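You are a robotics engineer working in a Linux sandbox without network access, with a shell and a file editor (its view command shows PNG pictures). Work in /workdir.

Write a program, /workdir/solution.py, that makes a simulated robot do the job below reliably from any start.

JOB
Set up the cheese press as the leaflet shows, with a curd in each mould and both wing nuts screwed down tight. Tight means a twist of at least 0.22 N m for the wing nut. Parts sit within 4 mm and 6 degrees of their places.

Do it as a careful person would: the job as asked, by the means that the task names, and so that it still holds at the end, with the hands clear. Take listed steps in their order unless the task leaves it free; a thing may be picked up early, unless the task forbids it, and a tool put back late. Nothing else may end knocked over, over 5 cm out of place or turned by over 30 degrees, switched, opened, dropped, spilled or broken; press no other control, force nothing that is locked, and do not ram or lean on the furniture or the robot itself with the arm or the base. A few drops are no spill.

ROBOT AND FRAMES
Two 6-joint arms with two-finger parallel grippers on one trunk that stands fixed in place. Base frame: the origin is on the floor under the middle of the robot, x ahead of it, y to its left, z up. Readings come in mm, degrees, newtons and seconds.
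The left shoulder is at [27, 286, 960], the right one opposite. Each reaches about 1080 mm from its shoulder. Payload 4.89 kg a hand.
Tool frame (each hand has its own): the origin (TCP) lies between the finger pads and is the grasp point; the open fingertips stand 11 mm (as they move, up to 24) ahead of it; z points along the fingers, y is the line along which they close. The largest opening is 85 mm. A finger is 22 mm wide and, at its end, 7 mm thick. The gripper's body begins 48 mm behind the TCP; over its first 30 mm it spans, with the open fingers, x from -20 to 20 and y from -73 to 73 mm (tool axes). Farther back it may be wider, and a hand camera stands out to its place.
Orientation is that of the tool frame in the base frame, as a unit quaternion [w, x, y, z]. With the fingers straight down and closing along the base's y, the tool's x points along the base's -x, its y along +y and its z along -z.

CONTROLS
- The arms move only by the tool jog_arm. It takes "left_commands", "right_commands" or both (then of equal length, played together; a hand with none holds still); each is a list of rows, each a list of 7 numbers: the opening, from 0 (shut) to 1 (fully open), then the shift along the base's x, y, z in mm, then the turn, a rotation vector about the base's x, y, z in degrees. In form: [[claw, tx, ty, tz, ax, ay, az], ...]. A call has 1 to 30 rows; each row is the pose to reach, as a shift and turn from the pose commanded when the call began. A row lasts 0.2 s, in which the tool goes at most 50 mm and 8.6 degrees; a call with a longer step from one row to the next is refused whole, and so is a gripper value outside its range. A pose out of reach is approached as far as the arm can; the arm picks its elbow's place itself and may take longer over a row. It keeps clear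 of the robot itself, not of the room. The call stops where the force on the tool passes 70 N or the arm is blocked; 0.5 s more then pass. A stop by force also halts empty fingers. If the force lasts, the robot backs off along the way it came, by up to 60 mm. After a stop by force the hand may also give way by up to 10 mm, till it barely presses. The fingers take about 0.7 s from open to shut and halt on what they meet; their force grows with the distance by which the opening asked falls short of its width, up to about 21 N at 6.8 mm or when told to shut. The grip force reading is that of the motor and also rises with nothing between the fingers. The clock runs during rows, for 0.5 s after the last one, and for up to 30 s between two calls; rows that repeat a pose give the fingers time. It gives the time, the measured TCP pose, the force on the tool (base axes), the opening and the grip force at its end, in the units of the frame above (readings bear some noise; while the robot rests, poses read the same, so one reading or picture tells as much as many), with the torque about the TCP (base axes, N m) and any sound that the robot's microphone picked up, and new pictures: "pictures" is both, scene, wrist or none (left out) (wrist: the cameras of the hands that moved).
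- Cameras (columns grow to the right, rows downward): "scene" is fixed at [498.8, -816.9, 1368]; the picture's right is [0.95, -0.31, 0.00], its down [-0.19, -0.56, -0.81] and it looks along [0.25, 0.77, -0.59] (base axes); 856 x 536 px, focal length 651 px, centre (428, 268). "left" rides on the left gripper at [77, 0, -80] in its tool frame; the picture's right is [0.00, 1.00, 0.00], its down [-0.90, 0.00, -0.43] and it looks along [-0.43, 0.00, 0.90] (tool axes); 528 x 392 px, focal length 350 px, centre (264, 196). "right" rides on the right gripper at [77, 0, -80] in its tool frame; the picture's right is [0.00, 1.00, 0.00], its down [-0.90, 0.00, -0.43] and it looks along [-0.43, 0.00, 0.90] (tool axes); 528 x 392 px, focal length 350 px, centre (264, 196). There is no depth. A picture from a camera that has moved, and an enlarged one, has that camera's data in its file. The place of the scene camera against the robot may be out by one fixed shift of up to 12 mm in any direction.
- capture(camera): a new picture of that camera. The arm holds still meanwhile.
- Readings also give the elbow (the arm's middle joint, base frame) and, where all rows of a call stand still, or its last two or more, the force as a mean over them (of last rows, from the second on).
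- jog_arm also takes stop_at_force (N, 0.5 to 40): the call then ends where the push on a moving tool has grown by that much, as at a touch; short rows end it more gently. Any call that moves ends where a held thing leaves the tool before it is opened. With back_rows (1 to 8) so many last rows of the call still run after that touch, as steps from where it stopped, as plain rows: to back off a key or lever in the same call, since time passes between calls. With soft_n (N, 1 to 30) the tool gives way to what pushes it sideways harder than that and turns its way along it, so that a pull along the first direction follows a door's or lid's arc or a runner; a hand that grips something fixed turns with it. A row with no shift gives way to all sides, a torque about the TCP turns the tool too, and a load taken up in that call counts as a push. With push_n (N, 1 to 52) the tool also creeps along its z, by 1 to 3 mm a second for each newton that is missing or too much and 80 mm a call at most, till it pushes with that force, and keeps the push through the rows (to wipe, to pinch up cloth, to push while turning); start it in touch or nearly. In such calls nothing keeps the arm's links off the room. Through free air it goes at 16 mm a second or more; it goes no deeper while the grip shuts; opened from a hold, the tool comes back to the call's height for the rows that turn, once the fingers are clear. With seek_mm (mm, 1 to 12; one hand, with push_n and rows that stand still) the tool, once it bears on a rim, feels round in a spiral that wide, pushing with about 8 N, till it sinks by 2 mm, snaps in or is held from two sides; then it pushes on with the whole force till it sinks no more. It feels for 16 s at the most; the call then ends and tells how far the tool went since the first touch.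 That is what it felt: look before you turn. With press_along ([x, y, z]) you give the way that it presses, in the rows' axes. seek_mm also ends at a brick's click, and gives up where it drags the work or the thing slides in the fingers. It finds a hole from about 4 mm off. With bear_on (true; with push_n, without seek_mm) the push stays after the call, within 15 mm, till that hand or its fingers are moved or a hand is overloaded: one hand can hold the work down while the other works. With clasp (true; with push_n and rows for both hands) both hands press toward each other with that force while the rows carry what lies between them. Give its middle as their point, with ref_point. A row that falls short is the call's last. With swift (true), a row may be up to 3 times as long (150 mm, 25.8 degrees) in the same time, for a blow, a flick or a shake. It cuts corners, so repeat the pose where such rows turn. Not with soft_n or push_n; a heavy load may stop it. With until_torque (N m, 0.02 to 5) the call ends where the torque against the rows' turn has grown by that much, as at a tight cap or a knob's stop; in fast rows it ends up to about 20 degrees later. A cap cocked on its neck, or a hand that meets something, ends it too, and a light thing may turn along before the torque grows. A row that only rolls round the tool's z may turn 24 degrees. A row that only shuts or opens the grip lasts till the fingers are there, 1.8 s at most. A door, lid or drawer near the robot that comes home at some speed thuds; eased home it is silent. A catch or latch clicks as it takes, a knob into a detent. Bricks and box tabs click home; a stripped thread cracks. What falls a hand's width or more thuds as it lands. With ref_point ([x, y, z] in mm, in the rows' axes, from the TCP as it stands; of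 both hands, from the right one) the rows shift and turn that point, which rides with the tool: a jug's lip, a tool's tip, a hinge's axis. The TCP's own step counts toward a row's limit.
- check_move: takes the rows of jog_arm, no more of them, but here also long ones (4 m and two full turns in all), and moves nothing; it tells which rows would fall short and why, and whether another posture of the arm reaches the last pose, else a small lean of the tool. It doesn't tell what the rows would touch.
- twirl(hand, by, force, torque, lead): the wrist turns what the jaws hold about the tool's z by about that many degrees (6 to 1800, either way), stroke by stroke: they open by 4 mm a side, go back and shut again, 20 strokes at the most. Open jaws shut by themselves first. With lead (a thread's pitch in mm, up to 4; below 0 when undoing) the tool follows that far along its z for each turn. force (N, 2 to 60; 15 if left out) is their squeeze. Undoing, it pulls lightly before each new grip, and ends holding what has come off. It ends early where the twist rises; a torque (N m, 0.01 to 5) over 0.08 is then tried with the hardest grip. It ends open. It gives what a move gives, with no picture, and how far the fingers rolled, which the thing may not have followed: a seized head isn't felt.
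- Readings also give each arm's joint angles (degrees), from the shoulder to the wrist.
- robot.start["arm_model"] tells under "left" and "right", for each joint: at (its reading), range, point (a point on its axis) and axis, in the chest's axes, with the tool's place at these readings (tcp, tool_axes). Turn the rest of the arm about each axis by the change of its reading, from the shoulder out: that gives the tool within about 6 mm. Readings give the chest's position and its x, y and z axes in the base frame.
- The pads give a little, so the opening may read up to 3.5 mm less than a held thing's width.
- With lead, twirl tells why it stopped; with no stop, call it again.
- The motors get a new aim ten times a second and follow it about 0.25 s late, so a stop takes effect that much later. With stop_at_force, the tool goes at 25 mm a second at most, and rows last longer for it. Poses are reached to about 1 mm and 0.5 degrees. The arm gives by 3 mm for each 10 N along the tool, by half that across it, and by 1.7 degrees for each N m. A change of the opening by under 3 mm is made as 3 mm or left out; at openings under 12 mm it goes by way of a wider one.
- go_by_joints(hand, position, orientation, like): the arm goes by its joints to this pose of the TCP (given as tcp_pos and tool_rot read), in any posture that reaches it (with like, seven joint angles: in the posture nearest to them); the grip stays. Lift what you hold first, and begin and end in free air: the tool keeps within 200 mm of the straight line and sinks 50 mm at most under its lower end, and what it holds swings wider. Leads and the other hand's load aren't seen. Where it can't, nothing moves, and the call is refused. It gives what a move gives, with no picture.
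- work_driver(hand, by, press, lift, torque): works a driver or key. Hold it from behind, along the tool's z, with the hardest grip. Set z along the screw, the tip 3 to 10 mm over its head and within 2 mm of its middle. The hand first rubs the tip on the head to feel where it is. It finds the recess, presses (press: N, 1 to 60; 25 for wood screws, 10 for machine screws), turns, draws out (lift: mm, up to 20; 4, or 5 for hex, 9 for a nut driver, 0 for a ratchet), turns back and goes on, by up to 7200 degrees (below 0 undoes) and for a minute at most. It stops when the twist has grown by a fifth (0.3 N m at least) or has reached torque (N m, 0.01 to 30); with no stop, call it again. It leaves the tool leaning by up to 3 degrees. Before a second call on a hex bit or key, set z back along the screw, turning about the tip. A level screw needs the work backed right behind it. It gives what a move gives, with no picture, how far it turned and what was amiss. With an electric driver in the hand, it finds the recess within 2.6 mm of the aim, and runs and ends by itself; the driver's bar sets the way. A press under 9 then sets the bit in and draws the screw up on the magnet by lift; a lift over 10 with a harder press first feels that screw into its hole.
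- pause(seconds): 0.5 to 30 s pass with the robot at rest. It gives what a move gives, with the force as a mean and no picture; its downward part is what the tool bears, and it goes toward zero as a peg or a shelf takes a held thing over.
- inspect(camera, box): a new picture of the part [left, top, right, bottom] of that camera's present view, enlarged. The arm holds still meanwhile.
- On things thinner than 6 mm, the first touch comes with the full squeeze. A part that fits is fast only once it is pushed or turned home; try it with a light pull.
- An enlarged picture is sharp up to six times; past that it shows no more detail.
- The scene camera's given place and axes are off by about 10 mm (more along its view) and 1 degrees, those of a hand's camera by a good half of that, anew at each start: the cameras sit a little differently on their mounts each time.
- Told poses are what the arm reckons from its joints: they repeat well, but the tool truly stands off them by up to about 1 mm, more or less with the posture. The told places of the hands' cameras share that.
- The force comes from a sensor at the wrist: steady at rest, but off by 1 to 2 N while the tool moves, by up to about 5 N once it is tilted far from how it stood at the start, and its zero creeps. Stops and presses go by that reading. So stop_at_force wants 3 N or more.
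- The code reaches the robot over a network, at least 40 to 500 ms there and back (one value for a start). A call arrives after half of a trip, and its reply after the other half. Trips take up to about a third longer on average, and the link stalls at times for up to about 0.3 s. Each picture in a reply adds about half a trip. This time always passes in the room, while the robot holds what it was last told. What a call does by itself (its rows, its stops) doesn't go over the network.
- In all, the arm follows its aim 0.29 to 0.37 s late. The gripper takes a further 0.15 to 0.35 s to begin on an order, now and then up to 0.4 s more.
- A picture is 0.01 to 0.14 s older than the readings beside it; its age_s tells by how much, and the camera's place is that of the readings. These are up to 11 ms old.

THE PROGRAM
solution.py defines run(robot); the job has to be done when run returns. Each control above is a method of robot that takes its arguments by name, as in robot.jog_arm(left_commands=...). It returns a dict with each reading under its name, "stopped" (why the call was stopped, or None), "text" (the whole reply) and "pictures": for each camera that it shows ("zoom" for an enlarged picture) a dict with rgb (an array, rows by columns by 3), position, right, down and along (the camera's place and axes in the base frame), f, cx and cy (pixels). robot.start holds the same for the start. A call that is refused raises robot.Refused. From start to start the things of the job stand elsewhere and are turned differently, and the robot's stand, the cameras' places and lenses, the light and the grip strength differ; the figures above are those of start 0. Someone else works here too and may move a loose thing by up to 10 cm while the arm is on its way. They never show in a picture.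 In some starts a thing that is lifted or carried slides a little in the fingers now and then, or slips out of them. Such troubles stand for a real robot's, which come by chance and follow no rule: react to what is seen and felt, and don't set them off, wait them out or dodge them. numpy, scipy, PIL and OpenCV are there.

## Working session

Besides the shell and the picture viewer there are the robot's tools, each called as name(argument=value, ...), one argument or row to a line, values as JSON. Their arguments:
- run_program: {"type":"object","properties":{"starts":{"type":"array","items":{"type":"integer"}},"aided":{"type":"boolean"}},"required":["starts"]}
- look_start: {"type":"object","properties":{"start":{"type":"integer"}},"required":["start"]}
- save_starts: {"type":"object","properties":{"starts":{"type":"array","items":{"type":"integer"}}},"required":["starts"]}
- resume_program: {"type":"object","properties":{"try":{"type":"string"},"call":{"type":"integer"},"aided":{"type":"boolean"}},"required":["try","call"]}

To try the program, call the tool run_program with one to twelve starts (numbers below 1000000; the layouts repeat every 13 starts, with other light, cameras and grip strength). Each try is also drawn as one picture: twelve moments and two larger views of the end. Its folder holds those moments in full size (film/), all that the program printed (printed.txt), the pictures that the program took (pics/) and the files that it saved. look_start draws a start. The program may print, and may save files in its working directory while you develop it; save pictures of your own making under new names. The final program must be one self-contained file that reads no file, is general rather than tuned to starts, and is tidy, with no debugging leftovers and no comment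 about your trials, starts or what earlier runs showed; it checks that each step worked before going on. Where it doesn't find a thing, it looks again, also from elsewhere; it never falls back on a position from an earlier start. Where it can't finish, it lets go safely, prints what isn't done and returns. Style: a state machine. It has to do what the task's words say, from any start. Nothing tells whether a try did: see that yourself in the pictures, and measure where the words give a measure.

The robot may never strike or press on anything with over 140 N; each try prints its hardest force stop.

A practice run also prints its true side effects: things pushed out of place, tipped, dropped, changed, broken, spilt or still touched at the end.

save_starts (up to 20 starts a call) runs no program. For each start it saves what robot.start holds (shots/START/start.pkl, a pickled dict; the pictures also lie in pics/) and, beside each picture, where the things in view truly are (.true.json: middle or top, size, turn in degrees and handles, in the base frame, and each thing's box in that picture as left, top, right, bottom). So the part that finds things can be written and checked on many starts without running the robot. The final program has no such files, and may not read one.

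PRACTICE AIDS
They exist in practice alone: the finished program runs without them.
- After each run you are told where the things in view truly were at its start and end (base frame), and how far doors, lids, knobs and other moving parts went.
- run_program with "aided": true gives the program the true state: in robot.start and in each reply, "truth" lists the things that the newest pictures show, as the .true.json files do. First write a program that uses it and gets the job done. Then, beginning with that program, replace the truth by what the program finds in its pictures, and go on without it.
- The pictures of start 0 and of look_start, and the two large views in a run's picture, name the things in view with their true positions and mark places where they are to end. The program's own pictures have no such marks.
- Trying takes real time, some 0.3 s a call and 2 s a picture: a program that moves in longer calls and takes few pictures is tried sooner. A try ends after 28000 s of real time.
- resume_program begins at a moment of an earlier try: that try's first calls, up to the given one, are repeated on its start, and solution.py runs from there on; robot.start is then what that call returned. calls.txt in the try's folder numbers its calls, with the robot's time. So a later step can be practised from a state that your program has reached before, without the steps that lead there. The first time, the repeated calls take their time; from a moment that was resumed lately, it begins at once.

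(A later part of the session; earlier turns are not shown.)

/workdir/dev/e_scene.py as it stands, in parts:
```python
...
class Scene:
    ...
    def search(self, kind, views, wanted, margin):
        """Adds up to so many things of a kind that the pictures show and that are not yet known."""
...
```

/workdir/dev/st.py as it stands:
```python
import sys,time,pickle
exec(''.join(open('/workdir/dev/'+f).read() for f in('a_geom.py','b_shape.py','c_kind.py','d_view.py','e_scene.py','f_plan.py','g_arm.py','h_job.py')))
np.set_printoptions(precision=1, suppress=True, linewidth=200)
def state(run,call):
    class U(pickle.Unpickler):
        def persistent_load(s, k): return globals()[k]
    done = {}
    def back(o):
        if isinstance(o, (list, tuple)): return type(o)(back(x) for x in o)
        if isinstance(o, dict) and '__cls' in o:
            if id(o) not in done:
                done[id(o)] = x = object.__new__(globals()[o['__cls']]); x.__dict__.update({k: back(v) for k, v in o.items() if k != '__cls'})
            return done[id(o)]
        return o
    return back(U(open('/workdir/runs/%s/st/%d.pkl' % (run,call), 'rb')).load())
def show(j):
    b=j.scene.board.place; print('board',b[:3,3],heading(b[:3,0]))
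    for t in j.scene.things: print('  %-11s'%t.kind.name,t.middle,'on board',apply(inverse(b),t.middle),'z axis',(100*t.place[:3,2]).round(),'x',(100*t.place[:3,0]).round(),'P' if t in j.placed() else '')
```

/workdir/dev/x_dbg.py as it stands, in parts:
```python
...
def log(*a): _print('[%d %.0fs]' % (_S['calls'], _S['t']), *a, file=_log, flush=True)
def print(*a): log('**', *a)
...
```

```bash
cd /workdir/runs; for s in 4 5; do echo "=== $s"; grep -vE 'search (red|wooden|pan|mould|curd|spring|foll|base)' 023_start$s/log.txt | cut -c1-190 | head -130; done
```

```text
=== 4
[0 0s] SURVEY  
[34 53s]    search wing nut 2 [('0.76', [726.0, -276.0, 752.0], 91), ('0.75', [776.0, -190.0, 751.0], 89)]
[34 53s] LOCATE base [846.3   2.1 838.9]
[36 85s]    fit#1 base 0.89/0.90 moved [ 0.1 -0.3 -0.1] 0.0 tilt 0.1 z -0.1 ERR [-0.6 -0.3 -0.2] tilt 0
[36 85s] TAKE base [846.3   1.7 838.5]
[36 85s]    grasp left lean 0 cost 0.0 [756.3   1.7 923. ] 8.0 22.0 0 release lean 0 [754.1  50.3 923.3]
[38 88s]    fit#2 base 0.90/0.91 moved [ 0.  -0.   0.4] 0.1 tilt 0.1 z 0.1 ERR [-0.7 -0.3 -0.1] tilt 0
[38 88s]    fit#3 base 0.90/0.90 moved [0.1 0.  0.3] 0.1 tilt 0.1 z -0.0 ERR [-0.6 -0.3 -0.1] tilt 0
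[39 92s]    feel left None [ 0.2 -0.7  0.3]
[40 94s]    fingers 0 7.6 N 40.8 Tz 0.02 [ 0.  -0.5  0.5]
[41 96s] CARRY base [846.4   1.7 838.9]
[42 96s]    fit#4 base 0.89/0.91 moved [-1.8 -0.4 -2.1] 1.2 tilt 1.7 z 11.6 ERR [-0.7  0.2  0.5] tilt 2
[46 115s]    fit#5 base 0.91/0.93 moved [ 3.7 -0.1 -0.1] 2.4 tilt 0.2 z 18.9 ERR [-0.8 -0.8 -0.3] tilt 0
[47 118s]    feel left 9.9 [ 0.1 -1.  -4.9]
[48 120s]    fingers 22 22.0 N 0.0 Tz 0.01 [ 0.7 -0.3  0. ]
[49 122s] CHECK_SET_DOWN base [757.4 -39.2 839.5]
[54 134s]    fit#6 base 0.84/0.85 moved [-0.3 -0.3 -0.4] 0.1 tilt 0.1 z -0.1 ERR [-0.7  0.7 -0.3] tilt 0
[54 134s] LOCATE wing nut [ 776.4 -190.4  751.5]
[58 144s]    fit#7 wing nut 0.84/0.86 moved [ 1.7  2.7 -0.4] 19.5 tilt 90.2 z 9.3 ERR [-0.9  0.3  0.1] tilt 90
[58 144s] TAKE wing nut [ 778.1 -187.7  751.1]
[58 144s]    grasp right lean 1 cost 5.0 [ 772.4 -196.6  779.4] 24.0 38.0 3 release lean 28 [ 740.3 -199.7  776.7]
[60 150s]    fit#8 wing nut 0.88/0.90 moved [-0.1 -0.  -0.2] 0.3 tilt 90.3 z 9.1 ERR [-1.   0.3 -0.1] tilt 90
[60 150s]    fit#9 wing nut 0.86/0.87 moved [-0.  -0.  -0.1] 0.3 tilt 90.4 z 9.2 ERR [-1.   0.3 -0. ] tilt 90
[61 154s]    feel left None [0.8 0.5 0.2]
[62 155s]    stop: stopped in row 1 (right hand): the held thing left the tool; the commanded pose is now the [0.1, 0.3, 0.2] w 0.0 
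[62 155s]    fingers 0 0.0 N 32.9 Tz 0.01 [0.1 0.3 0.2]
[62 155s] ** The fingers did not get the wing nut.
[63 157s]    fingers 38 37.9 N 0.0 Tz 0.02 [ 0.2  0.3 -0.1]
[64 158s] LOCATE wing nut [ 778.  -187.7  751. ]
[68 165s]    fit#10 wing nut 0.23/0.29 moved [11.6  6.5 -1. ] 15.3 tilt 90.1 z 8.1 ERR [-4.4  2.8 -0. ] tilt 120
[68 165s] ** The wing nut is not where it was.
[68 165s] REVIEW wing nut [ 778.  -187.7  751. ]
[100 222s]    fit#11 base 0.80/0.81 moved [ 0.1 -0.3  0.3] 0.0 tilt 0.1 z 0.2 ERR [-0.6  0.5  0. ] tilt 0
[100 222s]    fit#12 base 0.80/0.81 moved [-0.  0.  0.] 0.0 tilt 0.1 z 0.3 ERR [-0.6  0.5  0.1] tilt 0
[100 222s]    search wing nut 2 [('0.77', [793.0, -183.0, 750.0], 120), ('0.74', [728.0, -279.0, 751.0], 90)]
[100 222s] LOCATE wing nut [ 727.7 -278.8  751.1]
[104 259s]    fit#13 wing nut 0.79/0.83 moved [ 0.1 -0.6  0.2] 0.9 tilt 89.6 z 9.3 ERR [-1.2  0.7  0.2] tilt 90
[104 259s] TAKE wing nut [ 727.8 -279.3  751.2]
[104 259s]    grasp right lean 20 cost 3.5 [ 726.5 -276.   773.9] 24.0 38.0 2 release lean 20 [ 718.1 -307.9  774.5]
[106 268s]    fit#14 wing nut 0.87/0.89 moved [ 0.7  0.1 -0. ] 1.9 tilt 91.4 z 9.7 ERR [-0.5  0.8  0.2] tilt 90
[106 268s]    fit#15 wing nut 0.77/0.81 moved [ 0.2  0.  -0. ] 0.5 tilt 89.5 z 9.3 ERR [-1.   0.7  0.2] tilt 90
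[107 272s]    feel left None [0.7 0.2 0.5]
[108 273s]    fingers 0 23.7 N 40.5 Tz 0.01 [0.5 0.4 1.3]
[109 275s] CARRY wing nut [ 728.  -279.3  751.2]
[110 275s]    held#16 wing nut 0.90 [ 0.1 -0.7  0.1] [-0.7 -0.3  4. ] | 0.74 [ 4.5 -0.5 -3.6] [-0.  -1.   2.6] ERR [-0.1  0.8  0.2] tilt 89
[110 275s] SET_ASIDE wing nut [ 726.9 -279.2  775.2]
[112 278s]    held#17 wing nut 0.91 [ 0.1 -0.7  0.1] [-0.5 -0.1  3.8] | 0.82 [ 5.7 -0.4 -6.1] [0.1 3.5 2.9] ERR [-0.8  0.1 -0.4] tilt 110
[113 281s]    feel left 8.3 [0.6 0.5 0.2]
[114 283s]    fingers 38 38.4 N 0.1 Tz -0.03 [0.9 0.6 2.4]
[115 284s] CHECK_SET_DOWN wing nut [ 727.4 -317.9  750.6]
[117 286s]    fit#18 wing nut 0.82/0.87 moved [-0.6 -0.1  0.1] 2.0 tilt 120.8 z 13.8 ERR [-0.6 -0.3 -0.4] tilt 120
[117 286s] LOCATE wing nut [ 793.2 -183.2  750.4]
[121 296s]    fit#19 wing nut 0.84/0.85 moved [ 0.2 -0.4  0.1] 0.8 tilt 120.6 z 14.6 ERR [-0.7  0.4  0.4] tilt 120
[121 296s] TAKE wing nut [ 793.3 -183.6  750.4]
[121 296s]    grasp right lean 15 cost 9.5 [ 809.9 -191.2  767.2] 42.5 49.5 wing tips release lean 4 [ 712.3 -230.   770.2]
[123 300s]    fit#20 wing nut 0.74/0.84 moved [ 0.5  0.  -0.7] 1.6 tilt 119.1 z 13.6 ERR [-0.2  0.4 -0.3] tilt 120
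[123 300s]    fit#21 wing nut 0.73/0.78 moved [ 0.2  0.1 -0.7] 1.2 tilt 120.9 z 14.0 ERR [-0.5  0.5 -0.3] tilt 120
[124 304s]    feel left None [0.7 0.  0.6]
[125 306s]    feel left 2.5 [0.2 0.5 0.7]
[127 309s]    fingers 0 0.0 N 30.6 Tz 0.01 [2.2 0.2 5.1]
[127 309s] ** The fingers did not get the wing nut.
[128 312s]    fingers 49 49.1 N 0.1 Tz 0.02 [0.7 0.4 0.1]
[129 313s] LOCATE wing nut [ 793.5 -183.5  749.7]
[133 320s]    fit#22 wing nut 0.31/0.32 moved [-12.8   5.3   1.2] 88.6 tilt 119.1 z 14.9 ERR [-2.3  1.8 -0.1] tilt 90
[133 320s] ** The wing nut is not where it was.
[133 320s] REVIEW wing nut [ 793.5 -183.5  749.7]
[165 377s]    fit#23 base 0.82/0.83 moved [-0.  -0.1  0.1] 0.0 tilt 0.1 z 0.4 ERR [-0.6  0.4  0.2] tilt 0
[165 377s]    fit#24 base 0.82/0.83 moved [0. 0. 0.] 0.0 tilt 0.1 z 0.4 ERR [-0.6  0.4  0.3] tilt 0
[165 377s]    search wing nut 2 [('0.74', [782.0, -179.0, 751.0], 89), ('0.67', [725.0, -318.0, 750.0], 120)]
[165 377s] LOCATE wing nut [ 782.2 -179.5  751.3]
[169 413s]    fit#25 wing nut 0.78/0.79 moved [-0.1  0.  -0.6] 1.2 tilt 90.4 z 8.9 ERR [-0.9  0.6 -0.3] tilt 90
[169 413s] TAKE wing nut [ 782.1 -179.4  750.7]
[169 413s]    grasp right lean 11 cost 7.6 [ 769.  -186.7  778.5] 24.0 31.0 3 release lean 36 [ 715.6 -205.8  775.4]
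[171 421s]    fit#26 wing nut 0.85/0.91 moved [ 0.3 -0.  -0.1] 1.0 tilt 89.4 z 8.6 ERR [-0.6  0.5 -0.4] tilt 90
[171 421s]    fit#27 wing nut 0.80/0.82 moved [ 0.1 -0.   0.1] 0.2 tilt 90.2 z 9.0 ERR [-0.9  0.6 -0.2] tilt 90
[172 425s]    feel left None [0.8 0.2 0.3]
[173 426s]    fingers 0 0.0 N 33.6 Tz 0.00 [0.6 0.4 0.2]
[173 426s] ** The fingers did not get the wing nut.
[174 428s]    fingers 31 30.8 N 0.3 Tz 0.00 [0.7 0.3 0.5]
[175 430s] LOCATE wing nut [ 782.1 -179.4  750.8]
[179 437s]    fit#28 wing nut 0.26/0.29 moved [ 2.4 -0.6 -0.5] 1.8 tilt 90.5 z 8.5 ERR [-6.4 -1.  -0.7] tilt 90
[179 437s] ** The wing nut is not where it was.
[179 437s] REVIEW wing nut [ 782.1 -179.4  750.8]
[211 495s]    fit#29 base 0.80/0.81 moved [ 0.1 -0.  -0.4] 0.0 tilt 0.1 z 0.0 ERR [-0.6  0.4 -0.1] tilt 0
[211 495s]    fit#30 base 0.80/0.81 moved [ 0.   0.  -0.1] 0.0 tilt 0.1 z -0.2 ERR [-0.6  0.4 -0.3] tilt 0
[211 495s]    search wing nut 2 [('0.69', [790.0, -179.0, 751.0], 90), ('0.66', [725.0, -318.0, 750.0], 120)]
[211 495s] GIVE UP
[211 495s] FINISH wing nut [ 782.1 -179.4  750.8]
[212 529s] ** Not done: a wing nut is not fitted; a wing nut is not fitted; a wing nut is not tight; a wing nut is not tight.
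=== 5
[0 0s] SURVEY  
[34 59s]    search wing nut 2 [('0.68', [743.0, -225.0, 752.0], 91), ('0.61', [955.0, -184.0, 739.0], 89)]
[34 59s] LOCATE base [730.7  -2.8 838.9]
[37 96s]    fit#1 base 0.79/0.81 moved [-0.2  0.2 -0. ] 0.0 tilt 0.1 z -0.0 ERR [-0.5  0.4 -0.1] tilt 0
[37 96s] TAKE base [730.4  -2.6 838.7]
[37 96s]    grasp right lean 0 cost 0.0 [641.2   9.7 923.2] 8.0 22.0 0 release lean 0 [714.4 -99.9 923.4]
[39 102s]    fit#2 base 0.83/0.84 moved [ 0.2 -0.4  0.3] 0.1 tilt 0.0 z 0.1 ERR [-0.4  0.   0. ] tilt 0
[39 102s]    fit#3 base 0.80/0.82 moved [ 0.2 -0.2  0.5] 0.1 tilt 0.1 z 0.3 ERR [-0.5  0.2  0.2] tilt 0
[40 106s]    feel left None [-0.1  0.4  0.2]
[41 108s]    fingers 0 7.6 N 21.9 Tz -0.01 [0.6 0.4 0.3]
[42 110s] CARRY base [730.5  -2.8 839.2]
[43 110s]    fit#4 base 0.79/0.80 moved [-2.3  0.  -1.8] 1.2 tilt 1.8 z 12.3 ERR [-0.3  0.6  0.2] tilt 2
[50 151s]    fit#5 base 0.78/0.79 moved [ 1.5  1.8 -2.6] 1.6 tilt 0.9 z 17.8 ERR [0.1 0.8 0.7] tilt 1
[51 155s]    feel left 7.5 [-0.2 -0.2 -5.9]
[52 156s]    fingers 22 21.6 N 0.1 Tz -0.02 [-0.2  0.6 -0.2]
[53 159s] CHECK_SET_DOWN base [716.1  -8.8 838.2]
[57 167s]    fit#6 base 0.77/0.77 moved [-1.  -3.4  2.7] 0.1 tilt 0.0 z 0.2 ERR [-0.7  0.2  0.1] tilt 0
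[57 167s] LOCATE wing nut [ 743.3 -225.1  751.6]
[61 176s]    fit#7 wing nut 0.77/0.79 moved [-2.   2.3 -0.4] 18.8 tilt 90.3 z 9.3 ERR [0.3 0.2 0.1] tilt 90
[61 176s] TAKE wing nut [ 741.3 -222.8  751.1]
[61 176s]    grasp right lean 20 cost 3.5 [ 743.5 -225.6  773.8] 24.0 38.0 2 release lean 20 [ 672.4 -314.8  774.5]
[64 191s]    fit#8 wing nut 0.88/0.90 moved [-0.   0.3 -0.1] 0.3 tilt 90.4 z 9.2 ERR [0.3 0.5 0. ] tilt 90
[64 191s]    fit#9 wing nut 0.79/0.81 moved [-0.   0.1  0.1] 0.1 tilt 90.3 z 9.4 ERR [0.3 0.3 0.3] tilt 90
[65 195s]    feel left None [-0.9  0.3 -0.8]
[66 197s]    fingers 0 23.7 N 21.5 Tz -0.03 [-0.3  0.3 -0.2]
[67 199s] CARRY wing nut [ 741.3 -222.7  751.3]
[68 199s]    held#10 wing nut 0.76 [-0.1  0.2  0.9] [ 1.5  0.2 -1.2] | 0.81 [-1.   0.2  3. ] [ 0.7 -1.7 -0.3] ERR [-0.5  1.1 -0.4] tilt 89
[68 199s] SET_ASIDE wing nut [ 740.5 -222.9  774.6]
[70 202s]    held#11 wing nut 0.83 [0.1 0.2 1. ] [ 1.7 -1.2 -1.8] | 0.86 [ 1.5  0.2 -0.6] [ 1.7 -0.  -1.5] ERR [ 0.4  1.3 -0.7] tilt 108
[71 206s]    feel left 7.9 [-0.7  0.1 -0.1]
[72 208s]    fingers 38 37.5 N 0.1 Tz 0.01 [ 0.2 -0.3  1.8]
[73 210s] CHECK_SET_DOWN wing nut [ 677.8 -303.2  750.2]
[75 212s]    fit#12 wing nut 0.77/0.81 moved [-1.8 -0.3 -0.2] 1.6 tilt 120.3 z 13.5 ERR [-0.4  0.2 -0.6] tilt 120
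[75 212s] LOCATE wing nut [ 954.9 -183.9  739.1]
[79 220s]    fit#13 wing nut 0.78/0.82 moved [ 0.2 -0.4  0.9] 1.1 tilt 88.8 z -2.1 ERR [ 0.1 -0.3  0.1] tilt 88
[79 220s] TAKE wing nut [ 955.1 -184.3  740.1]
[79 220s]    grasp right lean 8 cost 7.9 [ 941.7 -185.8  768.6] 24.0 31.0 3 release lean 36 [877.5 -86.6 775.5]
[81 224s]    fit#14 wing nut 0.76/0.81 moved [-0.2 -0.1  0.2] 0.2 tilt 88.8 z -1.9 ERR [-0.  -0.3  0.3] tilt 88
[81 224s]    fit#15 wing nut 0.78/0.82 moved [-0. -0.  0.] 0.1 tilt 88.7 z -2.1 ERR [ 0.1 -0.3  0.1] tilt 88
[82 228s]    feel left None [-0.5 -0.1  0. ]
[83 230s]    fingers 0 10.8 N 21.9 Tz -0.01 [ 0.  -0.8  0.8]
[83 230s] ** The fingers did not get the wing nut.
[84 231s]    fingers 31 31.5 N 0.1 Tz -0.01 [-0.2 -0.2  0.3]
[85 233s] LOCATE wing nut [ 955.1 -184.3  740.1]
[89 240s]    fit#16 wing nut 0.23/0.29 moved [0.2 6.6 0.3] 7.4 tilt 90.5 z -1.4 ERR [-0.8 -4.7  1.4] tilt 87
[89 240s] ** The wing nut is not where it was.
[89 240s] REVIEW wing nut [ 955.1 -184.3  740.1]
[121 305s]    fit#17 base 0.81/0.81 moved [-0.   0.1  0. ] 0.0 tilt 0.0 z 0.2 ERR [-0.7  0.3  0.1] tilt 0
[121 305s]    fit#18 base 0.81/0.81 moved [-0. -0.  0.] 0.0 tilt 0.1 z 0.2 ERR [-0.7  0.3  0.1] tilt 0
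[121 305s]    search wing nut 2 [('0.63', [674.0, -304.0, 750.0], 120), ('0.62', [956.0, -173.0, 739.0], 87)]
[121 305s] LOCATE wing nut [ 955.6 -173.   739. ]
[125 341s]    fit#19 wing nut 0.74/0.81 moved [ 0.5 -0.   0.2] 1.1 tilt 87.7 z -3.1 ERR [0.1 0.  0.2] tilt 87
[125 341s] TAKE wing nut [ 956.1 -173.   739.2]
[125 341s]    grasp right lean 9 cost 8.1 [ 952.6 -186.4  767.6] 24.0 38.0 6 release lean 36 [877.5 -86.6 776.7]
[127 345s]    fit#20 wing nut 0.85/0.88 moved [ 0.1 -0.2 -0.4] 1.5 tilt 88.0 z -3.5 ERR [ 0.2 -0.2 -0.2] tilt 87
[127 345s]    fit#21 wing nut 0.77/0.82 moved [ 0.1 -0.   0.1] 0.4 tilt 88.0 z -3.0 ERR [0.2 0.  0.3] tilt 87
[128 350s]    feel left None [-0.4  0.3  0.8]
[129 351s]    stop: stopped in row 1 (right hand): the held thing left the tool; the commanded pose is now the [0.0, 0.3, 0.5] w 0.0 
[129 351s]    fingers 0 0.0 N 17.8 Tz -0.01 [0.  0.3 0.5]
[129 351s] ** The fingers did not get the wing nut.
[130 353s]    fingers 38 38.0 N 0.0 Tz 0.00 [0.1 0.  0.4]
[131 355s] LOCATE wing nut [ 956.2 -173.   739.3]
[135 362s]    fit#22 wing nut 0.34/0.38 moved [ 0.6  7.5 -0.3] 5.5 tilt 88.7 z -3.1 ERR [-1.2 -2.4  0. ] tilt 90
[135 362s] ** The wing nut is not where it was.
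[135 362s] REVIEW wing nut [ 956.2 -173.   739.3]
[167 422s]    fit#23 base 0.80/0.81 moved [-2.2  0.5  0.1] 0.2 tilt 0.1 z 0.3 ERR [-0.9 -0.2  0.2] tilt 0
[167 422s]    fit#24 base 0.80/0.81 moved [-0.  0.  0.] 0.0 tilt 0.1 z 0.3 ERR [-0.8 -0.2  0.2] tilt 0
[167 422s]    search wing nut 2 [('0.65', [958.0, -163.0, 739.0], 90), ('0.65', [671.0, -303.0, 750.0], 120)]
[167 422s] LOCATE wing nut [ 957.6 -163.2  738.5]
[171 459s]    fit#25 wing nut 0.76/0.82 moved [ 0.2 -0.1  0.5] 1.0 tilt 90.5 z -2.8 ERR [-0.2 -0.2 -0. ] tilt 90
[171 459s] TAKE wing nut [ 957.8 -163.2  739. ]
[171 459s]    grasp right lean 10 cost 36.7 [ 956.7 -163.3  755.1] 40.1 54.1 wing tips release lean 48 [861.8 -90.  766.3]
[173 463s]    fit#26 wing nut 0.65/0.77 moved [0.  0.2 0.7] 2.3 tilt 88.2 z -2.6 ERR [-0.2 -0.1  0.7] tilt 90
[173 463s]    fit#27 wing nut 0.66/0.76 moved [-0.   0.   0.2] 0.4 tilt 90.5 z -2.6 ERR [-0.2 -0.2  0.2] tilt 90
[174 467s]    feel left None [-0.6  0.2 -0.3]
[175 469s]    feel left 3.2 [-0.7 -0.2  0.3]
[177 473s]    fingers 0 40.7 N 21.9 Tz -0.03 [-0.2  0.1 -0.7]
[177 473s] STAND_UP wing nut [ 957.8 -163.2  739.2]
[179 480s]    fingers 54 54.5 N 0.1 Tz 0.01 [-0.1 -0.2  1.6]
[180 482s] CHECK_SET_DOWN wing nut [857.2 -77.3 758.1]
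[182 486s]    fit#28 wing nut 0.62/0.76 moved [-0.1 -0.3 -0. ] 1.4 tilt 0.0 z -0.0 ERR [-0.3  0.2 -0.2] tilt 0
[182 486s] LOCATE wing nut [859.7 -84.8 753.8]
[184 488s]    fit#29 wing nut 0.63/0.76 moved [-0.2 -0.3 -0. ] 0.1 tilt 0.0 z -0.0 ERR [-0.4 -0.1 -0.2] tilt 0
[184 488s] TAKE wing nut [859.6 -85.1 753.8]
[184 488s]    grasp right lean 0 cost 0.0 [859.6 -85.1 772.2] 42.0 56.0 0 release lean 0 [711.5  79.8 954.6]
[186 494s]    fit#30 wing nut 0.00/0.02 moved [0.1 0.4 0. ] 0.2 tilt 0.0 z -0.0 ERR [-46.4  24.3  -0.2] tilt 0
[186 494s] ** The wing nut is not where it was.
[186 494s] REVIEW wing nut [859.6 -85.1 753.8]
[218 559s]    fit#31 base 0.80/0.81 moved [ 0.2  0.1 -0.1] 0.0 tilt 0.1 z 0.2 ERR [-0.6 -0.1  0.1] tilt 0
[218 559s]    fit#32 base 0.80/0.81 moved [-0. -0.  0.] 0.0 tilt 0.1 z 0.1 ERR [-0.6 -0.1  0. ] tilt 0
[218 559s]    search wing nut 2 [('0.66', [671.0, -303.0, 750.0], 120), ('0.62', [905.0, -109.0, 754.0], 0)]
[218 559s] LOCATE wing nut [ 905.1 -108.5  753.8]
[220 591s]    fit#33 wing nut 0.61/0.71 moved [ 0.2 -0.4 -0. ] 0.0 tilt 0.0 z -0.0 ERR [-0.7  0.1 -0.2] tilt 0
[220 591s] TAKE wing nut [ 905.3 -108.9  753.8]
[220 591s]    grasp right lean 10 cost 0.6 [ 904.  -107.2  772. ] 42.0 56.0 0 release lean 10 [709.7  80.3 954.3]
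[222 595s]    fit#34 wing nut 0.53/0.74 moved [ 0.3 -0.1 -0. ] 0.1 tilt 0.0 z -0.1 ERR [-0.4 -0.  -0.2] tilt 0
[222 595s]    fit#35 wing nut 0.57/0.72 moved [ 0.2  0.  -0.1] 0.2 tilt 0.0 z -0.2 ERR [-0.6  0.1 -0.4] tilt 0
[223 600s]    feel left None [-0.4 -0.6 -0.1]
[224 602s]    fingers 0 41.6 N 21.5 Tz 0.02 [-0.9  0.   0.1]
[225 604s] CARRY wing nut [ 905.4 -108.9  753.6]
[226 604s]    held#36 wing nut 0.81 [0.  0.2 0.2] [ 1.2 -0.7  0.8] | 0.80 [-0.6  0.2  1.1] [ 1.3 -0.5  0.8] ERR [-0.6  0.4 -0.6] tilt 0
[227 611s] FIT_IN wing nut [ 905.4 -108.6  778.4]
[228 611s]    fit#37 base 0.76/0.77 moved [0.2 0.1 0. ] 0.0 tilt 0.1 z 0.2 ERR [-0.5  0.   0.1] tilt 0
[229 611s]    held#38 wing nut 0.79 [ 0.  -0.   0.1] [ 0.1 -0.4 -0.2] | 0.75 [-1.   0.   1.6] [ 0.2 -0.  -0. ] ERR [-0.4  0.1 -0. ] tilt 1
[229 611s]    post#39 0.84 65 [-0.3 -0.1  0. ] [0.5 0.2]
[231 617s]    feel left None [-1.2  0.8  1.6]
[232 619s]    fingers 56 56.4 N 0.1 Tz 0.02 [-0.5 -0.1 -0.4]
[233 620s] CHECK_FITTED wing nut [711.6  79.9 936. ]
[234 620s]    fit#40 wing nut 0.72/0.76 moved [ 0.1 -0.   0. ] 0.1 tilt 0.0 z 182.2 ERR [-0.4 -0.1  1. ] tilt 0
[234 620s] LOCATE wing nut [ 671.  -303.3  749.9]
[238 630s]    fit#41 wing nut 0.82/0.83 moved [ 0.2 -0.2  0.4] 0.6 tilt 120.6 z 14.5 ERR [ 0.1 -0.5  0.3] tilt 120
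[238 630s] TAKE wing nut [ 671.1 -303.5  750.3]
[238 630s]    grasp right lean 25 cost 2.8 [ 663.4 -305.2  767.8] 42.5 56.5 wing tips release lean 64 [ 688.6 -334.7  765.2]
[240 635s]    fit#42 wing nut 0.78/0.85 moved [-0.  -0.  -0.5] 2.0 tilt 118.7 z 13.6 ERR [ 0.1 -0.5 -0.2] tilt 120
[240 635s]    fit#43 wing nut 0.78/0.81 moved [ 0.   0.  -0.4] 1.3 tilt 119.5 z 13.8 ERR [ 0.1 -0.5 -0.1] tilt 120
[241 640s]    feel left None [-1.3 -0.3 -0.3]
[242 641s]    feel left 3.2 [-0.9 -0.2  0.4]
[244 645s]    fingers 0 42.1 N 22.0 Tz 0.03 [-1.3 -1.1 -0.6]
[244 645s] STAND_UP wing nut [ 671.1 -303.5  749.9]
[246 652s]    fingers 56 56.8 N 0.0 Tz -0.04 [-0.1  0.4  1. ]
[247 654s] CHECK_SET_DOWN wing nut [ 677.9 -347.3  757.9]
[249 658s]    fit#44 wing nut 0.69/0.75 moved [-0.7 -0.4 -0. ] 1.7 tilt 0.0 z -0.0 ERR [ 0.1  0.2 -0.2] tilt 0
[249 658s] LOCATE wing nut [ 682.1 -341.8  753.8]
[251 660s]    fit#45 wing nut 0.68/0.75 moved [ 0.1 -0.1 -0. ] 0.4 tilt 0.0 z -0.0 ERR [ 0.3  0.  -0.2] tilt 0
[251 660s] TAKE wing nut [ 682.2 -342.   753.8]
[251 660s]    grasp right lean 0 cost 0.0 [ 682.2 -342.   772.2] 42.0 56.0 0 release lean 0 [ 715.5 -100.   954.4]
[253 666s]    fit#46 wing nut 0.65/0.75 moved [-0.1  0.2 -0. ] 0.7 tilt 0.0 z -0.0 ERR [ 0.1  0.2 -0.2] tilt 0
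[253 666s]    fit#47 wing nut 0.67/0.75 moved [-0.   0.1  0. ] 0.5 tilt 0.0 z 0.0 ERR [ 0.2  0.2 -0.2] tilt 0
[254 670s]    feel left None [-0.4 -0.4  0.8]
[255 672s]    fingers 0 42.1 N 21.9 Tz 0.00 [-0.8  0.1  1.3]
```

```bash
cd /workdir/runs; cat > ../dev/ng.py <<'E'
import sys,re,glob
for f in sorted(sum((glob.glob('/workdir/runs/%s_start*/log.txt'%a) for a in sys.argv[1:]),[])):
    L=open(f).read().split('\n'); cur=None; out=[]
    for i,l in enumerate(L):
        if ' TAKE ' in l: cur='nut' in l
        if cur and '   grasp ' in l:
            m=re.search(r'\[(\d+) .*lean (\d+) cost ([\d.]+) \[.*?\] ([\d.]+) ([\d.]+) (.*) release lean (\d+)',l)
            res=None
            for k in L[i+1:i+14]:
                if 'fingers 0 ' in k: res=k.split('fingers 0 ')[1].split()[0]; break
                if '**' in k or 'TAKE' in k: res='-'; break
            if m[6]!='0': out.append('%s:f%s l%s c%s r%s->%s'%(m[1],m[6][:1],m[2],m[3],m[7],res))
    print(f.split('/')[3],' | '.join(out))
E
python3 ../dev/ng.py 023; cd ../dev; cat > /tmp/a.py <<'E'
exec(open('st.py').read())
j=state('023_start4',54); show(j)
E
OMP_NUM_THREADS=1 python3 /tmp/a.py; sed -n '/def nut_shape/,/^def /p;/def board_shape/,/^def /p;/def hand_balls/,/^def /p;/def pad_tip/,/^def /p' b_shape.py; grep -n "^[A-Z_, ]* = " b_shape.py
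```

```text
023_start11 39:f3 l1 c6.8 r28->23.8 | 105:f2 l19 c3.6 r20->23.8 | 122:fw l25 c3.0 r64->42.1
023_start3 57:f2 l20 c3.4 r20->23.8 | 74:f2 l19 c3.4 r20->23.8 | 91:fw l40 c4.8 r57->42.1 | 123:fw l30 c3.7 r58->42.1
023_start4 58:f3 l1 c5.0 r28->0.0 | 104:f2 l20 c3.5 r20->23.7 | 121:fw l15 c9.5 r4->0.0 | 169:f3 l11 c7.6 r36->0.0
023_start5 61:f2 l20 c3.5 r20->23.7 | 79:f3 l8 c7.9 r36->10.8 | 125:f6 l9 c8.1 r36->0.0 | 171:fw l10 c36.7 r48->40.7 | 238:fw l25 c2.8 r64->42.1
023_start6 58:f2 l20 c3.6 r20->23.7 | 144:fw l40 c5.0 r56->41.9 | 226:f7 l32 c5.7 r20->23.7 | 277:fw l40 c4.6 r57->41.9
023_start7 57:f2 l19 c3.6 r20->23.8 | 74:f2 l19 c3.6 r20->23.8 | 91:fw l40 c6.2 r64->41.9 | 128:fw l40 c5.8 r65->41.9
023_start8 58:f2 l19 c3.6 r20->23.6 | 107:f2 l19 c3.6 r20->23.6 | 124:f2 l20 c3.6 r20->23.6 | 173:f2 l20 c3.5 r20->23.6 | 222:f2 l20 c3.5 r20->23.6 | 271:f2 l19 c3.4 r20->23.6 | 288:fw l40 c4.6 r48->42.0 | 321:fw l25 c3.1 r63->42.0
023_start9 58:f3 l11 c6.0 r22->12.4 | 104:f2 l19 c3.8 r20->23.6 | 121:fw l25 c8.7 r63->42.0 | 153:fw l25 c3.3 r64->42.0
board [844.1  -9.7 729.9] -90.01852153319727
  base        [757.3 -39.3 838.7] on board [ 29.6 -86.8 108.9] z axis [  0.   0. 100.] x [   3. -100.    0.] 
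  leaflet     [1173.7    3.3  861.9] on board [-13.1 329.6 132. ] z axis [  0.  -0. 100.] x [  -4. -100.   -0.] 
  red bar     [ 943.9 -264.6  756.9] on board [254.9  99.9  27. ] z axis [ -0.  -0. 100.] x [  0. 100.   0.] 
  wooden bar  [ 864.  -264.6  758.1] on board [254.9  20.   28.3] z axis [ -0.  -0. 100.] x [  0. 100.   0.] 
  pan         [989.1 344.7 749.8] on board [-354.4  144.9   20. ] z axis [ -1.  -1. 100.] x [-80.  60.  -1.] 
  mould       [729.5 335.8 770.8] on board [-345.5 -114.7   40.9] z axis [  0.  -0. 100.] x [100.   0.  -0.] 
  mould       [702.3 118.9 770.9] on board [-128.6 -141.8   41. ] z axis [  0.   0. 100.] x [100.   0.  -0.] 
  curd        [851.4 260.9 766.2] on board [-270.6    7.2   36.4] z axis [ -0.  -0. 100.] x [100.  -0.   0.] 
  curd        [769.5 154.9 766.2] on board [-164.6  -74.7   36.4] z axis [ -0.   0. 100.] x [100.  -0.   0.] 
  wing nut    [ 726.4 -275.9  751.9] on board [ 266.2 -117.6   22.1] z axis [-93. -38.  -2.] x [ 38. -93.   1.] 
  wing nut    [ 776.4 -190.4  751.5] on board [180.8 -67.7  21.6] z axis [ 84. -55.   2.] x [55. 84. -0.] 
  spring      [ 805.2 -246.6  757.1] on board [236.9 -38.8  27.2] z axis [ -0.   0. 100.] x [100.   0.   0.] 
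  spring      [1018.8 -192.7  739.5] on board [182.9 174.7   9.7] z axis [100.   0.  -3.] x [ -0. 100.  -0.] 
  follower    [878.4 351.9 760.9] on board [-361.6   34.2   31. ] z axis [ -0.   0. 100.] x [100.   0.   0.] 
  follower    [681.4 215.4 756.7] on board [-225.  -162.7   26.8] z axis [-49.  -0.  87.] x [87.  0. 49.] 
def board_shape():
    s = Shape(12)
    s.solids += [block((x - 5, x + 5), (-15, 135), (BOARD_THICKNESS, BOARD_THICKNESS + RAIL_HEIGHT)) for x in (200, 310)]
    for k in (-1, 1):
        s.line((-355, k * 149.6, 11.4), (355, k * 149.6, 11.4))
        s.line((k * 369.6, -135, 11.4), (k * 369.6, 135, 11.4))
    return s


def leaflet_shape():
def nut_shape():
    s = Shape(1.6)
    s.barrel(9.3, 0, 11)
    s.ring(9.4, 0)
    s.ring(9.2, 11.1)
    s.ring(4.2, 12, facing=Z)
    s.ring(5.2, 0, facing=-Z)
    wing = [(9.5, 3.2), (15.9, 6.0), (20.9, 16.0), (19.9, 23.8), (13.0, 23.8), (7.5, 13.0)]
    for k in (-1, 1):
        s.solids.append(Solid(pose(turn(k * 25 * Y), (k * 14.5, 0, 14.4)), (4.0, 1.7, 8.5)))
        for side in (-1, 1):
            corners = [(k * x, side * 1.7, z) for x, z in wing]
            for a, b in zip(corners, corners[1:]):
                s.line(a, b, side * Y + 0.12 * Z)
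            s.paint([(k * x, side * 1.7, z) for x, z in ((13, 8), (12, 13), (17, 14), (15, 18), (17, 21))], side * Y)
    s.paint_barrel(8.5, (6,))
    s.paint(7.3 * bearing(np.arange(0.0, 360, 30)) + 11 * Z, Z)
    return s


def pad_shape():
def pad_tip(opening):
    """How far the fingertips stand ahead of the TCP."""
    return np.sqrt(57.5 ** 2 - (37 - (85 - min(opening, 85)) / 2) ** 2) - 33.0


def finger_solids(opening):
def hand_balls(opening, width=None):
    """Balls (x, y, z, radius with a margin) that cover the hand in the tool frame, down to where its tips shut on width."""
    tip, gap, side = pad_tip(opening if width is None else width), opening / 2, 44 + opening / 8
    finger = [(x, gap + 3.75, tip - z, 4.5) for x in (-7.3, -2.4, 2.4, 7.3) for z in (3.75, 10, 17, 25, 34)]
    finger += [(x, gap + y, tip, 0.8) for x in (-11, 11) for y in (0, 7.5)]
    finger += [(x, gap + 8, tip - z, 7) for x in (-3, 3) for z in (13, 23, 33)]
    finger += [(x, gap + y, tip - 50, 15) for x in (-5, 5) for y in (8, 20)]
    finger += [(0, y, z, 25) for y in (side / 3, side * 2 / 3, side) for z in (-68, -90)]
    body = [(0, 0, -68, 23)] + [(0, 0, z, 44) for z in (-130, -160, -195)]
    body += [(x, 0, z, 20) for x, z in ((80, -90), (96, -97), (92, -108), (70, -112), (52, -124), (-47, -100), (-47, -116))]
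    return np.array(finger + [(x, -y, z, r) for x, y, z, r in finger] + body, float)


def swept_hand(opening):
151:POST_X, POST_TOP, BASE_TOP = 90.0, 194.0, 30.0
152:POCKET_X, PAN_FLOOR, WING_SPAN = 31.5, 3.0, 42.0
153:BOARD_THICKNESS, RAIL_HEIGHT = 12.0, 9.0
154:BOARD_HALF = np.array([370.0, 150.0])
155:BASE_HALF = np.array([115.0, 65.0])
```

```bash
cd /workdir/runs; for s in 8 6 11 9; do echo "=== $s"; grep -vE 'search (red|wooden|pan|mould|curd|spring|foll|base)|base|post#' 023_start$s/log.txt | grep -B3 -A3 -E '\*\*' | grep -v REVIEW| cut -c1-170 | head -60; done
```

```text
=== 8
[68 169s]    fingers 38 37.6 N 0.1 Tz 0.08 [ 0.6 -0.6  1.9]
[69 171s] CHECK_SET_DOWN wing nut [ 674.2 -264.4  751.1]
[71 173s]    fit#12 wing nut 0.26/0.34 moved [ 1.  -0.2 -0. ] 1.4 tilt 119.5 z 13.4 ERR [-1.1 -2.8 -2.4] tilt 90
[71 173s] ** The wing nut is not where it was.
[103 226s]    search wing nut 2 [('0.72', [675.0, -262.0, 750.0], 89), ('0.71', [681.0, -346.0, 750.0], 90)]
[103 226s] LOCATE wing nut [ 674.8 -262.   750.3]
--
[134 325s]    fingers 38 37.6 N 0.0 Tz 0.06 [ 1.  -1.2  2.1]
[135 326s] CHECK_SET_DOWN wing nut [ 704.3 -353.9  750.4]
[137 328s]    fit#26 wing nut 0.35/0.37 moved [ 6.4  1.2 -0.1] 26.7 tilt 119.4 z 13.5 ERR [ 3.3 -1.  -2.4] tilt 90
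[137 328s] ** The wing nut is not where it was.
[169 382s]    search wing nut 2 [('0.74', [705.0, -352.0, 750.0], 90), ('0.64', [685.0, -266.0, 749.0], 120)]
[169 382s] LOCATE wing nut [ 705.2 -351.8  750.2]
--
[183 442s]    fingers 38 38.0 N 0.0 Tz 0.08 [ 1.5 -1.   1.6]
[184 444s] CHECK_SET_DOWN wing nut [ 703.7 -354.3  751.2]
[186 446s]    fit#34 wing nut 0.26/0.33 moved [0.1 0.2 0. ] 3.6 tilt 119.2 z 13.4 ERR [-3.5 -3.4 -2.4] tilt 90
[186 446s] ** The wing nut is not where it was.
[218 500s]    search wing nut 2 [('0.73', [705.0, -351.0, 750.0], 89), ('0.67', [685.0, -266.0, 749.0], 119)]
[218 500s] LOCATE wing nut [ 704.9 -351.3  750.3]
--
[232 560s]    fingers 38 38.0 N 0.0 Tz 0.06 [ 1.6 -0.6  2.7]
[233 562s] CHECK_SET_DOWN wing nut [ 704.3 -353.9  751.7]
[235 564s]    fit#42 wing nut 0.28/0.36 moved [1.2 0.7 0.1] 1.2 tilt 120.0 z 13.7 ERR [-1.8 -2.5 -2.3] tilt 90
[235 564s] ** The wing nut is not where it was.
[267 617s]    search wing nut 2 [('0.74', [705.0, -351.0, 750.0], 89), ('0.67', [685.0, -266.0, 749.0], 119)]
[267 617s] LOCATE wing nut [ 705.2 -350.9  750.2]
--
[347 804s] CHECK_FITTED wing nut [ 690.8 -150.9  935.4]
[348 804s]    fit#74 wing nut 0.83/0.85 moved [-0.4 -0.3 -0.1] 0.1 tilt 0.1 z 182.4 ERR [-0.7 -0.3  0.3] tilt 0
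[348 804s] FINISH  
[349 807s] ** Not done: a wing nut is not tight; a wing nut is not tight.
=== 6
[72 181s]    fit#12 wing nut 0.77/0.82 moved [-0.2  0.1 -0. ] 0.6 tilt 120.4 z 13.6 ERR [ 0.1  0.5 -0.5] tilt 120
[72 181s] LOCATE wing nut [ 993.2 -288.1  751.8]
[76 188s]    fit#13 wing nut 0.37/0.43 moved [10.   0.3 -2.3] 34.9 tilt 91.8 z 8.0 ERR [ 1.2 -0.8  1.5] tilt 104
[76 188s] ** The wing nut is not where it was.
[108 246s]    search wing nut 2 [('0.59', [726.0, -294.0, 749.0], 119)]
--
[238 614s]    fingers 38 38.4 N 0.1 Tz -0.10 [ 0.8  0.8 -0.9]
[239 616s] CHECK_SET_DOWN wing nut [ 727.7 -292.5  756.5]
[241 619s]    fit#39 wing nut 0.03/0.08 moved [ 0.8 -0.4 -0.1] 0.6 tilt 89.7 z 14.7 ERR [ 15.2 -24.9   6.6] tilt 120
[241 619s] ** The wing nut is not where it was.
[273 678s]    search wing nut 1 [('0.65', [713.0, -268.0, 750.0], 119)]
[273 678s] LOCATE wing nut [ 713.1 -268.3  749.6]
--
[303 776s] CHECK_FITTED wing nut [ 761.3 -189.5  936. ]
[304 776s]    fit#53 wing nut 0.78/0.80 moved [ 0.1 -0.2  0. ] 0.1 tilt 0.1 z 182.2 ERR [-0.6  0.3  1. ] tilt 0
[304 776s] FINISH  
[305 779s] ** Not done: a wing nut is not tight; a wing nut is not tight.
=== 11
[50 118s]    fingers 38 38.5 N 0.1 Tz 0.06 [ 0.1 -1.5  3. ]
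[51 120s] CHECK_SET_DOWN wing nut [ 675.  -151.4  756.7]
[53 124s]    fit#6 wing nut 0.05/0.18 moved [14.2 -8.2 -0. ] 36.7 tilt 0.0 z -0.0 ERR [ 9.3 15.6 -0.5] tilt 0
[53 124s] ** The wing nut is not where it was.
[85 178s]    search wing nut 2 [('0.68', [713.0, -351.0, 750.0], 89), ('0.61', [677.0, -169.0, 753.0], 0)]
[85 178s] LOCATE wing nut [ 677.1 -169.   753.2]
--
[149 333s] CHECK_FITTED wing nut [ 792.6 -158.8  935.4]
[150 333s]    fit#34 wing nut 0.79/0.82 moved [ 0.3 -0.3  0.1] 0.3 tilt 0.1 z 182.0 ERR [-0.2 -0.1  0.4] tilt 0
[150 333s] FINISH  
[151 336s] ** Not done: a wing nut is not tight; a wing nut is not tight.
=== 9
[60 158s]    fit#9 wing nut 0.76/0.78 moved [-0.1 -0.1 -0.1] 1.2 tilt 89.6 z 9.3 ERR [ 0.  -0.5 -0. ] tilt 90
[61 162s]    feel left None [0.8 0.2 0.3]
[62 164s]    fingers 0 12.4 N 28.0 Tz -0.02 [0.9 0.2 0.5]
[62 164s] ** The fingers did not get the wing nut.
[63 166s]    fingers 38 38.4 N 0.0 Tz 0.00 [ 0.3 -0.1 -0.3]
[64 168s] LOCATE wing nut [ 760.  -290.5  751. ]
[68 175s]    fit#10 wing nut 0.24/0.29 moved [ 5.8 -2.4  0.4] 16.6 tilt 90.7 z 9.9 ERR [-3.2 -1.9  1.3] tilt 120
[68 175s] ** The wing nut is not where it was.
[100 232s]    search wing nut 2 [('0.68', [752.0, -349.0, 751.0], 87), ('0.67', [768.0, -290.0, 750.0], 118)]
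[100 232s] LOCATE wing nut [ 751.8 -348.8  751. ]
--
[179 445s] CHECK_FITTED wing nut [ 712.6 -187.5  935.9]
[180 445s]    fit#42 wing nut 0.76/0.78 moved [ 0.5 -0.4 -0.1] 1.0 tilt 0.1 z 182.3 ERR [ 0.1 -0.9  0.7] tilt 0
[180 445s] FINISH  
[181 452s] ** Not done: a wing nut is not tight; a wing nut is not tight.
```

```bash
cd /workdir/runs; awk -F'[[ ]' '$2>=54 && $2<=72' 023_start8/log.txt | cut -c1-190; awk -F'[[ ]' '$2>=105 && $2<=137' 023_start8/log.txt | cut -c1-190 | grep -E 'held|feel|fingers|fit#'; echo; awk -F'[[ ]' '$2>=39 && $2<=53' 023_start11/log.txt | cut -c1-190; echo;  awk -F'[[ ]' '$2>=226 && $2<=241' 023_start6/log.txt | cut -c1-190
```

```text
[54 134s]    fit#6 base 0.84/0.86 moved [-2.  -4.1  2.9] 0.2 tilt 0.0 z -0.1 ERR [-0.5 -0.4 -1.1] tilt 0
[54 134s] LOCATE wing nut [ 669.7 -271.6  751. ]
[58 142s]    fit#7 wing nut 0.82/0.85 moved [-0.   3.3 -1. ] 18.9 tilt 89.5 z 8.9 ERR [-0.3 -0.3 -1. ] tilt 90
[58 142s] TAKE wing nut [ 669.7 -268.3  750. ]
[58 142s]    grasp right lean 19 cost 3.6 [ 670.3 -272.   772.6] 24.0 38.0 2 release lean 20 [ 669.6 -276.2  773.6]
[60 156s]    fit#8 wing nut 0.86/0.88 moved [-0.1  0.1  0.2] 0.4 tilt 89.8 z 9.2 ERR [-0.4 -0.2 -0.8] tilt 90
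[60 156s]    fit#9 wing nut 0.83/0.85 moved [-0.   0.   0.1] 0.2 tilt 89.6 z 9.1 ERR [-0.4 -0.2 -0.9] tilt 90
[61 160s]    feel left None [-0.5  0.1  0.4]
[62 161s]    fingers 0 23.6 N 20.8 Tz 0.03 [-0.1  0.   1. ]
[63 163s] CARRY wing nut [ 669.6 -268.2  750.1]
[64 163s]    held#10 wing nut 0.81 [-0.1  0.1  0.5] [0.7 0.2 0. ] | 0.79 [-0.6  0.1  1.2] [ 0.7 -0.2  0.2] ERR [-0.3 -0.2 -1.8] tilt 88
[64 163s] SET_ASIDE wing nut [ 668.7 -268.2  774.2]
[66 165s]    held#11 wing nut 0.82 [0.  0.2 0.1] [ 0.9 -0.3 -0.8] | 0.79 [-1.1  0.1  1. ] [ 2.  -1.1 -1.5] ERR [ 0.5  0.6 -1.1] tilt 109
[67 168s]    feel left 9.8 [ 1.2 -0.4  0.3]
[68 169s]    fingers 38 37.6 N 0.1 Tz 0.08 [ 0.6 -0.6  1.9]
[69 171s] CHECK_SET_DOWN wing nut [ 674.2 -264.4  751.1]
[71 173s]    fit#12 wing nut 0.26/0.34 moved [ 1.  -0.2 -0. ] 1.4 tilt 119.5 z 13.4 ERR [-1.1 -2.8 -2.4] tilt 90
[71 173s] ** The wing nut is not where it was.
[71 173s] REVIEW wing nut [ 672.9 -264.6  748.6]
[107 263s]    fit#15 wing nut 0.83/0.85 moved [ 0.3 -0.  -0.1] 1.0 tilt 89.5 z 9.2 ERR [ 0.1  0.  -0.7] tilt 90
[109 276s]    fit#16 wing nut 0.86/0.88 moved [0.2 0.1 0.2] 0.6 tilt 90.0 z 9.5 ERR [ 0.2  0.1 -0.6] tilt 90
[109 276s]    fit#17 wing nut 0.84/0.85 moved [0. 0. 0.] 0.1 tilt 89.5 z 9.2 ERR [ 0.1  0.1 -0.7] tilt 90
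[110 280s]    feel left None [-0.2  0.3 -0.3]
[111 281s]    fingers 0 23.6 N 20.8 Tz 0.05 [-0.4  0.1 -0.1]
[113 283s]    held#18 wing nut 0.81 [-0.   0.2  0.6] [ 2.2 -1.1 -2. ] | 0.81 [-0.6  0.2  1.8] [ 1.1 -0.9 -0.2] ERR [ 0.1  0.2 -1.4] tilt 89
[115 285s]    held#19 wing nut 0.83 [0.1 0.2 0.5] [ 2.  -1.  -1.7] | 0.82 [-0.1  0.2  1.4] [ 0.8 -0.9 -0.1] ERR [ 0.9  1.1 -1.4] tilt 108
[116 288s]    feel left 8.7 [ 0.5 -1.6  0.5]
[117 290s]    fingers 38 37.6 N 0.1 Tz 0.09 [ 0.4 -1.5  2.5]
[120 294s]    fit#20 wing nut 0.78/0.83 moved [-2.  -1.2  0.1] 1.2 tilt 120.5 z 13.7 ERR [-0.5  0.6 -1.3] tilt 120
[124 299s]    fit#21 wing nut 0.76/0.80 moved [ 0.3 -0.1  0.4] 0.8 tilt 89.3 z 9.3 ERR [-0.9 -0.1 -0.6] tilt 90
[126 310s]    fit#22 wing nut 0.90/0.92 moved [ 0.4 -0.1  0.1] 0.8 tilt 89.8 z 9.5 ERR [-0.5 -0.2 -0.5] tilt 90
[126 310s]    fit#23 wing nut 0.78/0.81 moved [ 0.1  0.  -0.2] 0.7 tilt 89.8 z 9.3 ERR [-0.7 -0.  -0.7] tilt 90
[127 314s]    feel left None [ 0.  -0.7 -0.5]
[128 316s]    fingers 0 23.6 N 20.7 Tz 0.05 [ 0.  -0.4 -0.1]
[130 318s]    held#24 wing nut 0.73 [0.  0.2 0. ] [ 1.5 -2.2 -0.8] | 0.81 [-2.4  0.3  3.3] [ 0.2 -2.8 -0.9] ERR [-0.3  1.1 -1.1] tilt 89
[132 320s]    held#25 wing nut 0.80 [0.  0.2 0.5] [ 1.  -0.7 -0.8] | 0.81 [-1.7  0.2  2.5] [ 1.  -1.6 -0.2] ERR [ 0.2  1.  -1. ] tilt 109
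[133 323s]    feel left 9.0 [ 0.5 -1.1  0.7]
[134 325s]    fingers 38 37.6 N 0.0 Tz 0.06 [ 1.  -1.2  2.1]
[137 328s]    fit#26 wing nut 0.35/0.37 moved [ 6.4  1.2 -0.1] 26.7 tilt 119.4 z 13.5 ERR [ 3.3 -1.  -2.4] tilt 90

[39 92s]    fit#1 wing nut 0.74/0.80 moved [-0.3  0.1  1.1] 0.7 tilt 89.1 z -2.5 ERR [ 0.  -1.3  0.3] tilt 89
[39 92s] TAKE wing nut [ 958.  -294.3  739.3]
[39 92s]    grasp right lean 1 cost 6.8 [ 948.1 -291.5  767.7] 24.0 38.0 3 release lean 28 [ 670.7 -262.4  776.4]
[41 98s]    fit#2 wing nut 0.82/0.84 moved [-0.4  0.2  0. ] 0.2 tilt 88.9 z -2.5 ERR [-0.4 -1.1  0.3] tilt 89
[41 98s]    fit#3 wing nut 0.75/0.79 moved [-0.   0.  -0.2] 0.2 tilt 89.1 z -2.7 ERR [-0.  -1.3  0.1] tilt 89
[42 102s]    feel left None [1.2 0.2 0. ]
[43 103s]    fingers 0 23.8 N 27.0 Tz 0.01 [ 1.1 -0.2  0. ]
[44 105s] CARRY wing nut [ 958.  -294.3  739.1]
[45 105s]    held#4 wing nut 0.79 [0.1 0.3 0.1] [ 2.1  1.6 -3. ] | 0.80 [ 3.   0.3 -2.7] [ 0.8  0.8 -1.2] ERR [ 0.  -1.5 -0.1] tilt 89
[45 105s] SET_ASIDE wing nut [ 958.  -294.5  763.9]
[48 114s]    held#5 wing nut 0.77 [ 0.1  0.3 -0. ] [ 1.6  0.4 -2.4] | 0.82 [ 1.1  0.3 -1.1] [ 1.6  1.  -2.8] ERR [-0.4 -0.6 -0.3] tilt 30
[49 117s]    feel left 8.1 [-1.2 -0.8 -0.7]
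[50 118s]    fingers 38 38.5 N 0.1 Tz 0.06 [ 0.1 -1.5  3. ]
[51 120s] CHECK_SET_DOWN wing nut [ 675.  -151.4  756.7]
[53 124s]    fit#6 wing nut 0.05/0.18 moved [14.2 -8.2 -0. ] 36.7 tilt 0.0 z -0.0 ERR [ 9.3 15.6 -0.5] tilt 0
[53 124s] ** The wing nut is not where it was.
[53 124s] REVIEW wing nut [ 672.1 -144.2  753.5]

[226 579s]    fit#34 wing nut 0.57/0.61 moved [-1.   0.3 -0.3] 10.4 tilt 104.5 z 9.5 ERR [-1.4  0.2  0.4] tilt 104
[226 579s] TAKE wing nut [1001.6 -286.8  748.4]
[226 579s]    grasp right lean 32 cost 5.7 [ 990.4 -298.7  768.3] 24.0 38.0 7 release lean 20 [ 725.5 -280.6  782.2]
[229 589s]    fit#35 wing nut 0.85/0.88 moved [1.1 0.2 0.3] 5.0 tilt 103.6 z 9.6 ERR [-0.3  0.4  0.7] tilt 104
[229 589s]    fit#36 wing nut 0.59/0.61 moved [ 0.   0.1 -0.1] 0.6 tilt 104.9 z 9.4 ERR [-1.4  0.2  0.2] tilt 104
[230 593s]    feel left None [-0.6  0.5 -0.4]
[231 595s]    fingers 0 23.7 N 34.8 Tz -0.02 [ 1.7 -0.3  0.2]
[232 597s] CARRY wing nut [1001.6 -286.8  748.2]
[233 597s]    held#37 wing nut 0.69 [0.1 0.6 0.1] [-1.8  2.3  0.4] SLID 0.84 [-0.5  0.7  2.6] [-2.6 -0.4  1.1] ERR [-0.7  1.  -2.6] tilt 102
[233 597s] SET_ASIDE wing nut [1001.3 -287.   769.4]
[236 609s]    held#38 wing nut 0.79 [0.  0.2 0.1] [-1.   0.1  0.9] | 0.69 [ 1.3  0.  -3.3] [-0.1  1.6 -0.1] ERR [ 0.3  0.4 -3. ] tilt 89
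[237 612s]    feel left 5.0 [ 0.5  0.5 -1.4]
[238 614s]    fingers 38 38.4 N 0.1 Tz -0.10 [ 0.8  0.8 -0.9]
[239 616s] CHECK_SET_DOWN wing nut [ 727.7 -292.5  756.5]
[241 619s]    fit#39 wing nut 0.03/0.08 moved [ 0.8 -0.4 -0.1] 0.6 tilt 89.7 z 14.7 ERR [ 15.2 -24.9   6.6] tilt 120
[241 619s] ** The wing nut is not where it was.
[241 619s] REVIEW wing nut [ 727.4 -292.5  756.6]
```

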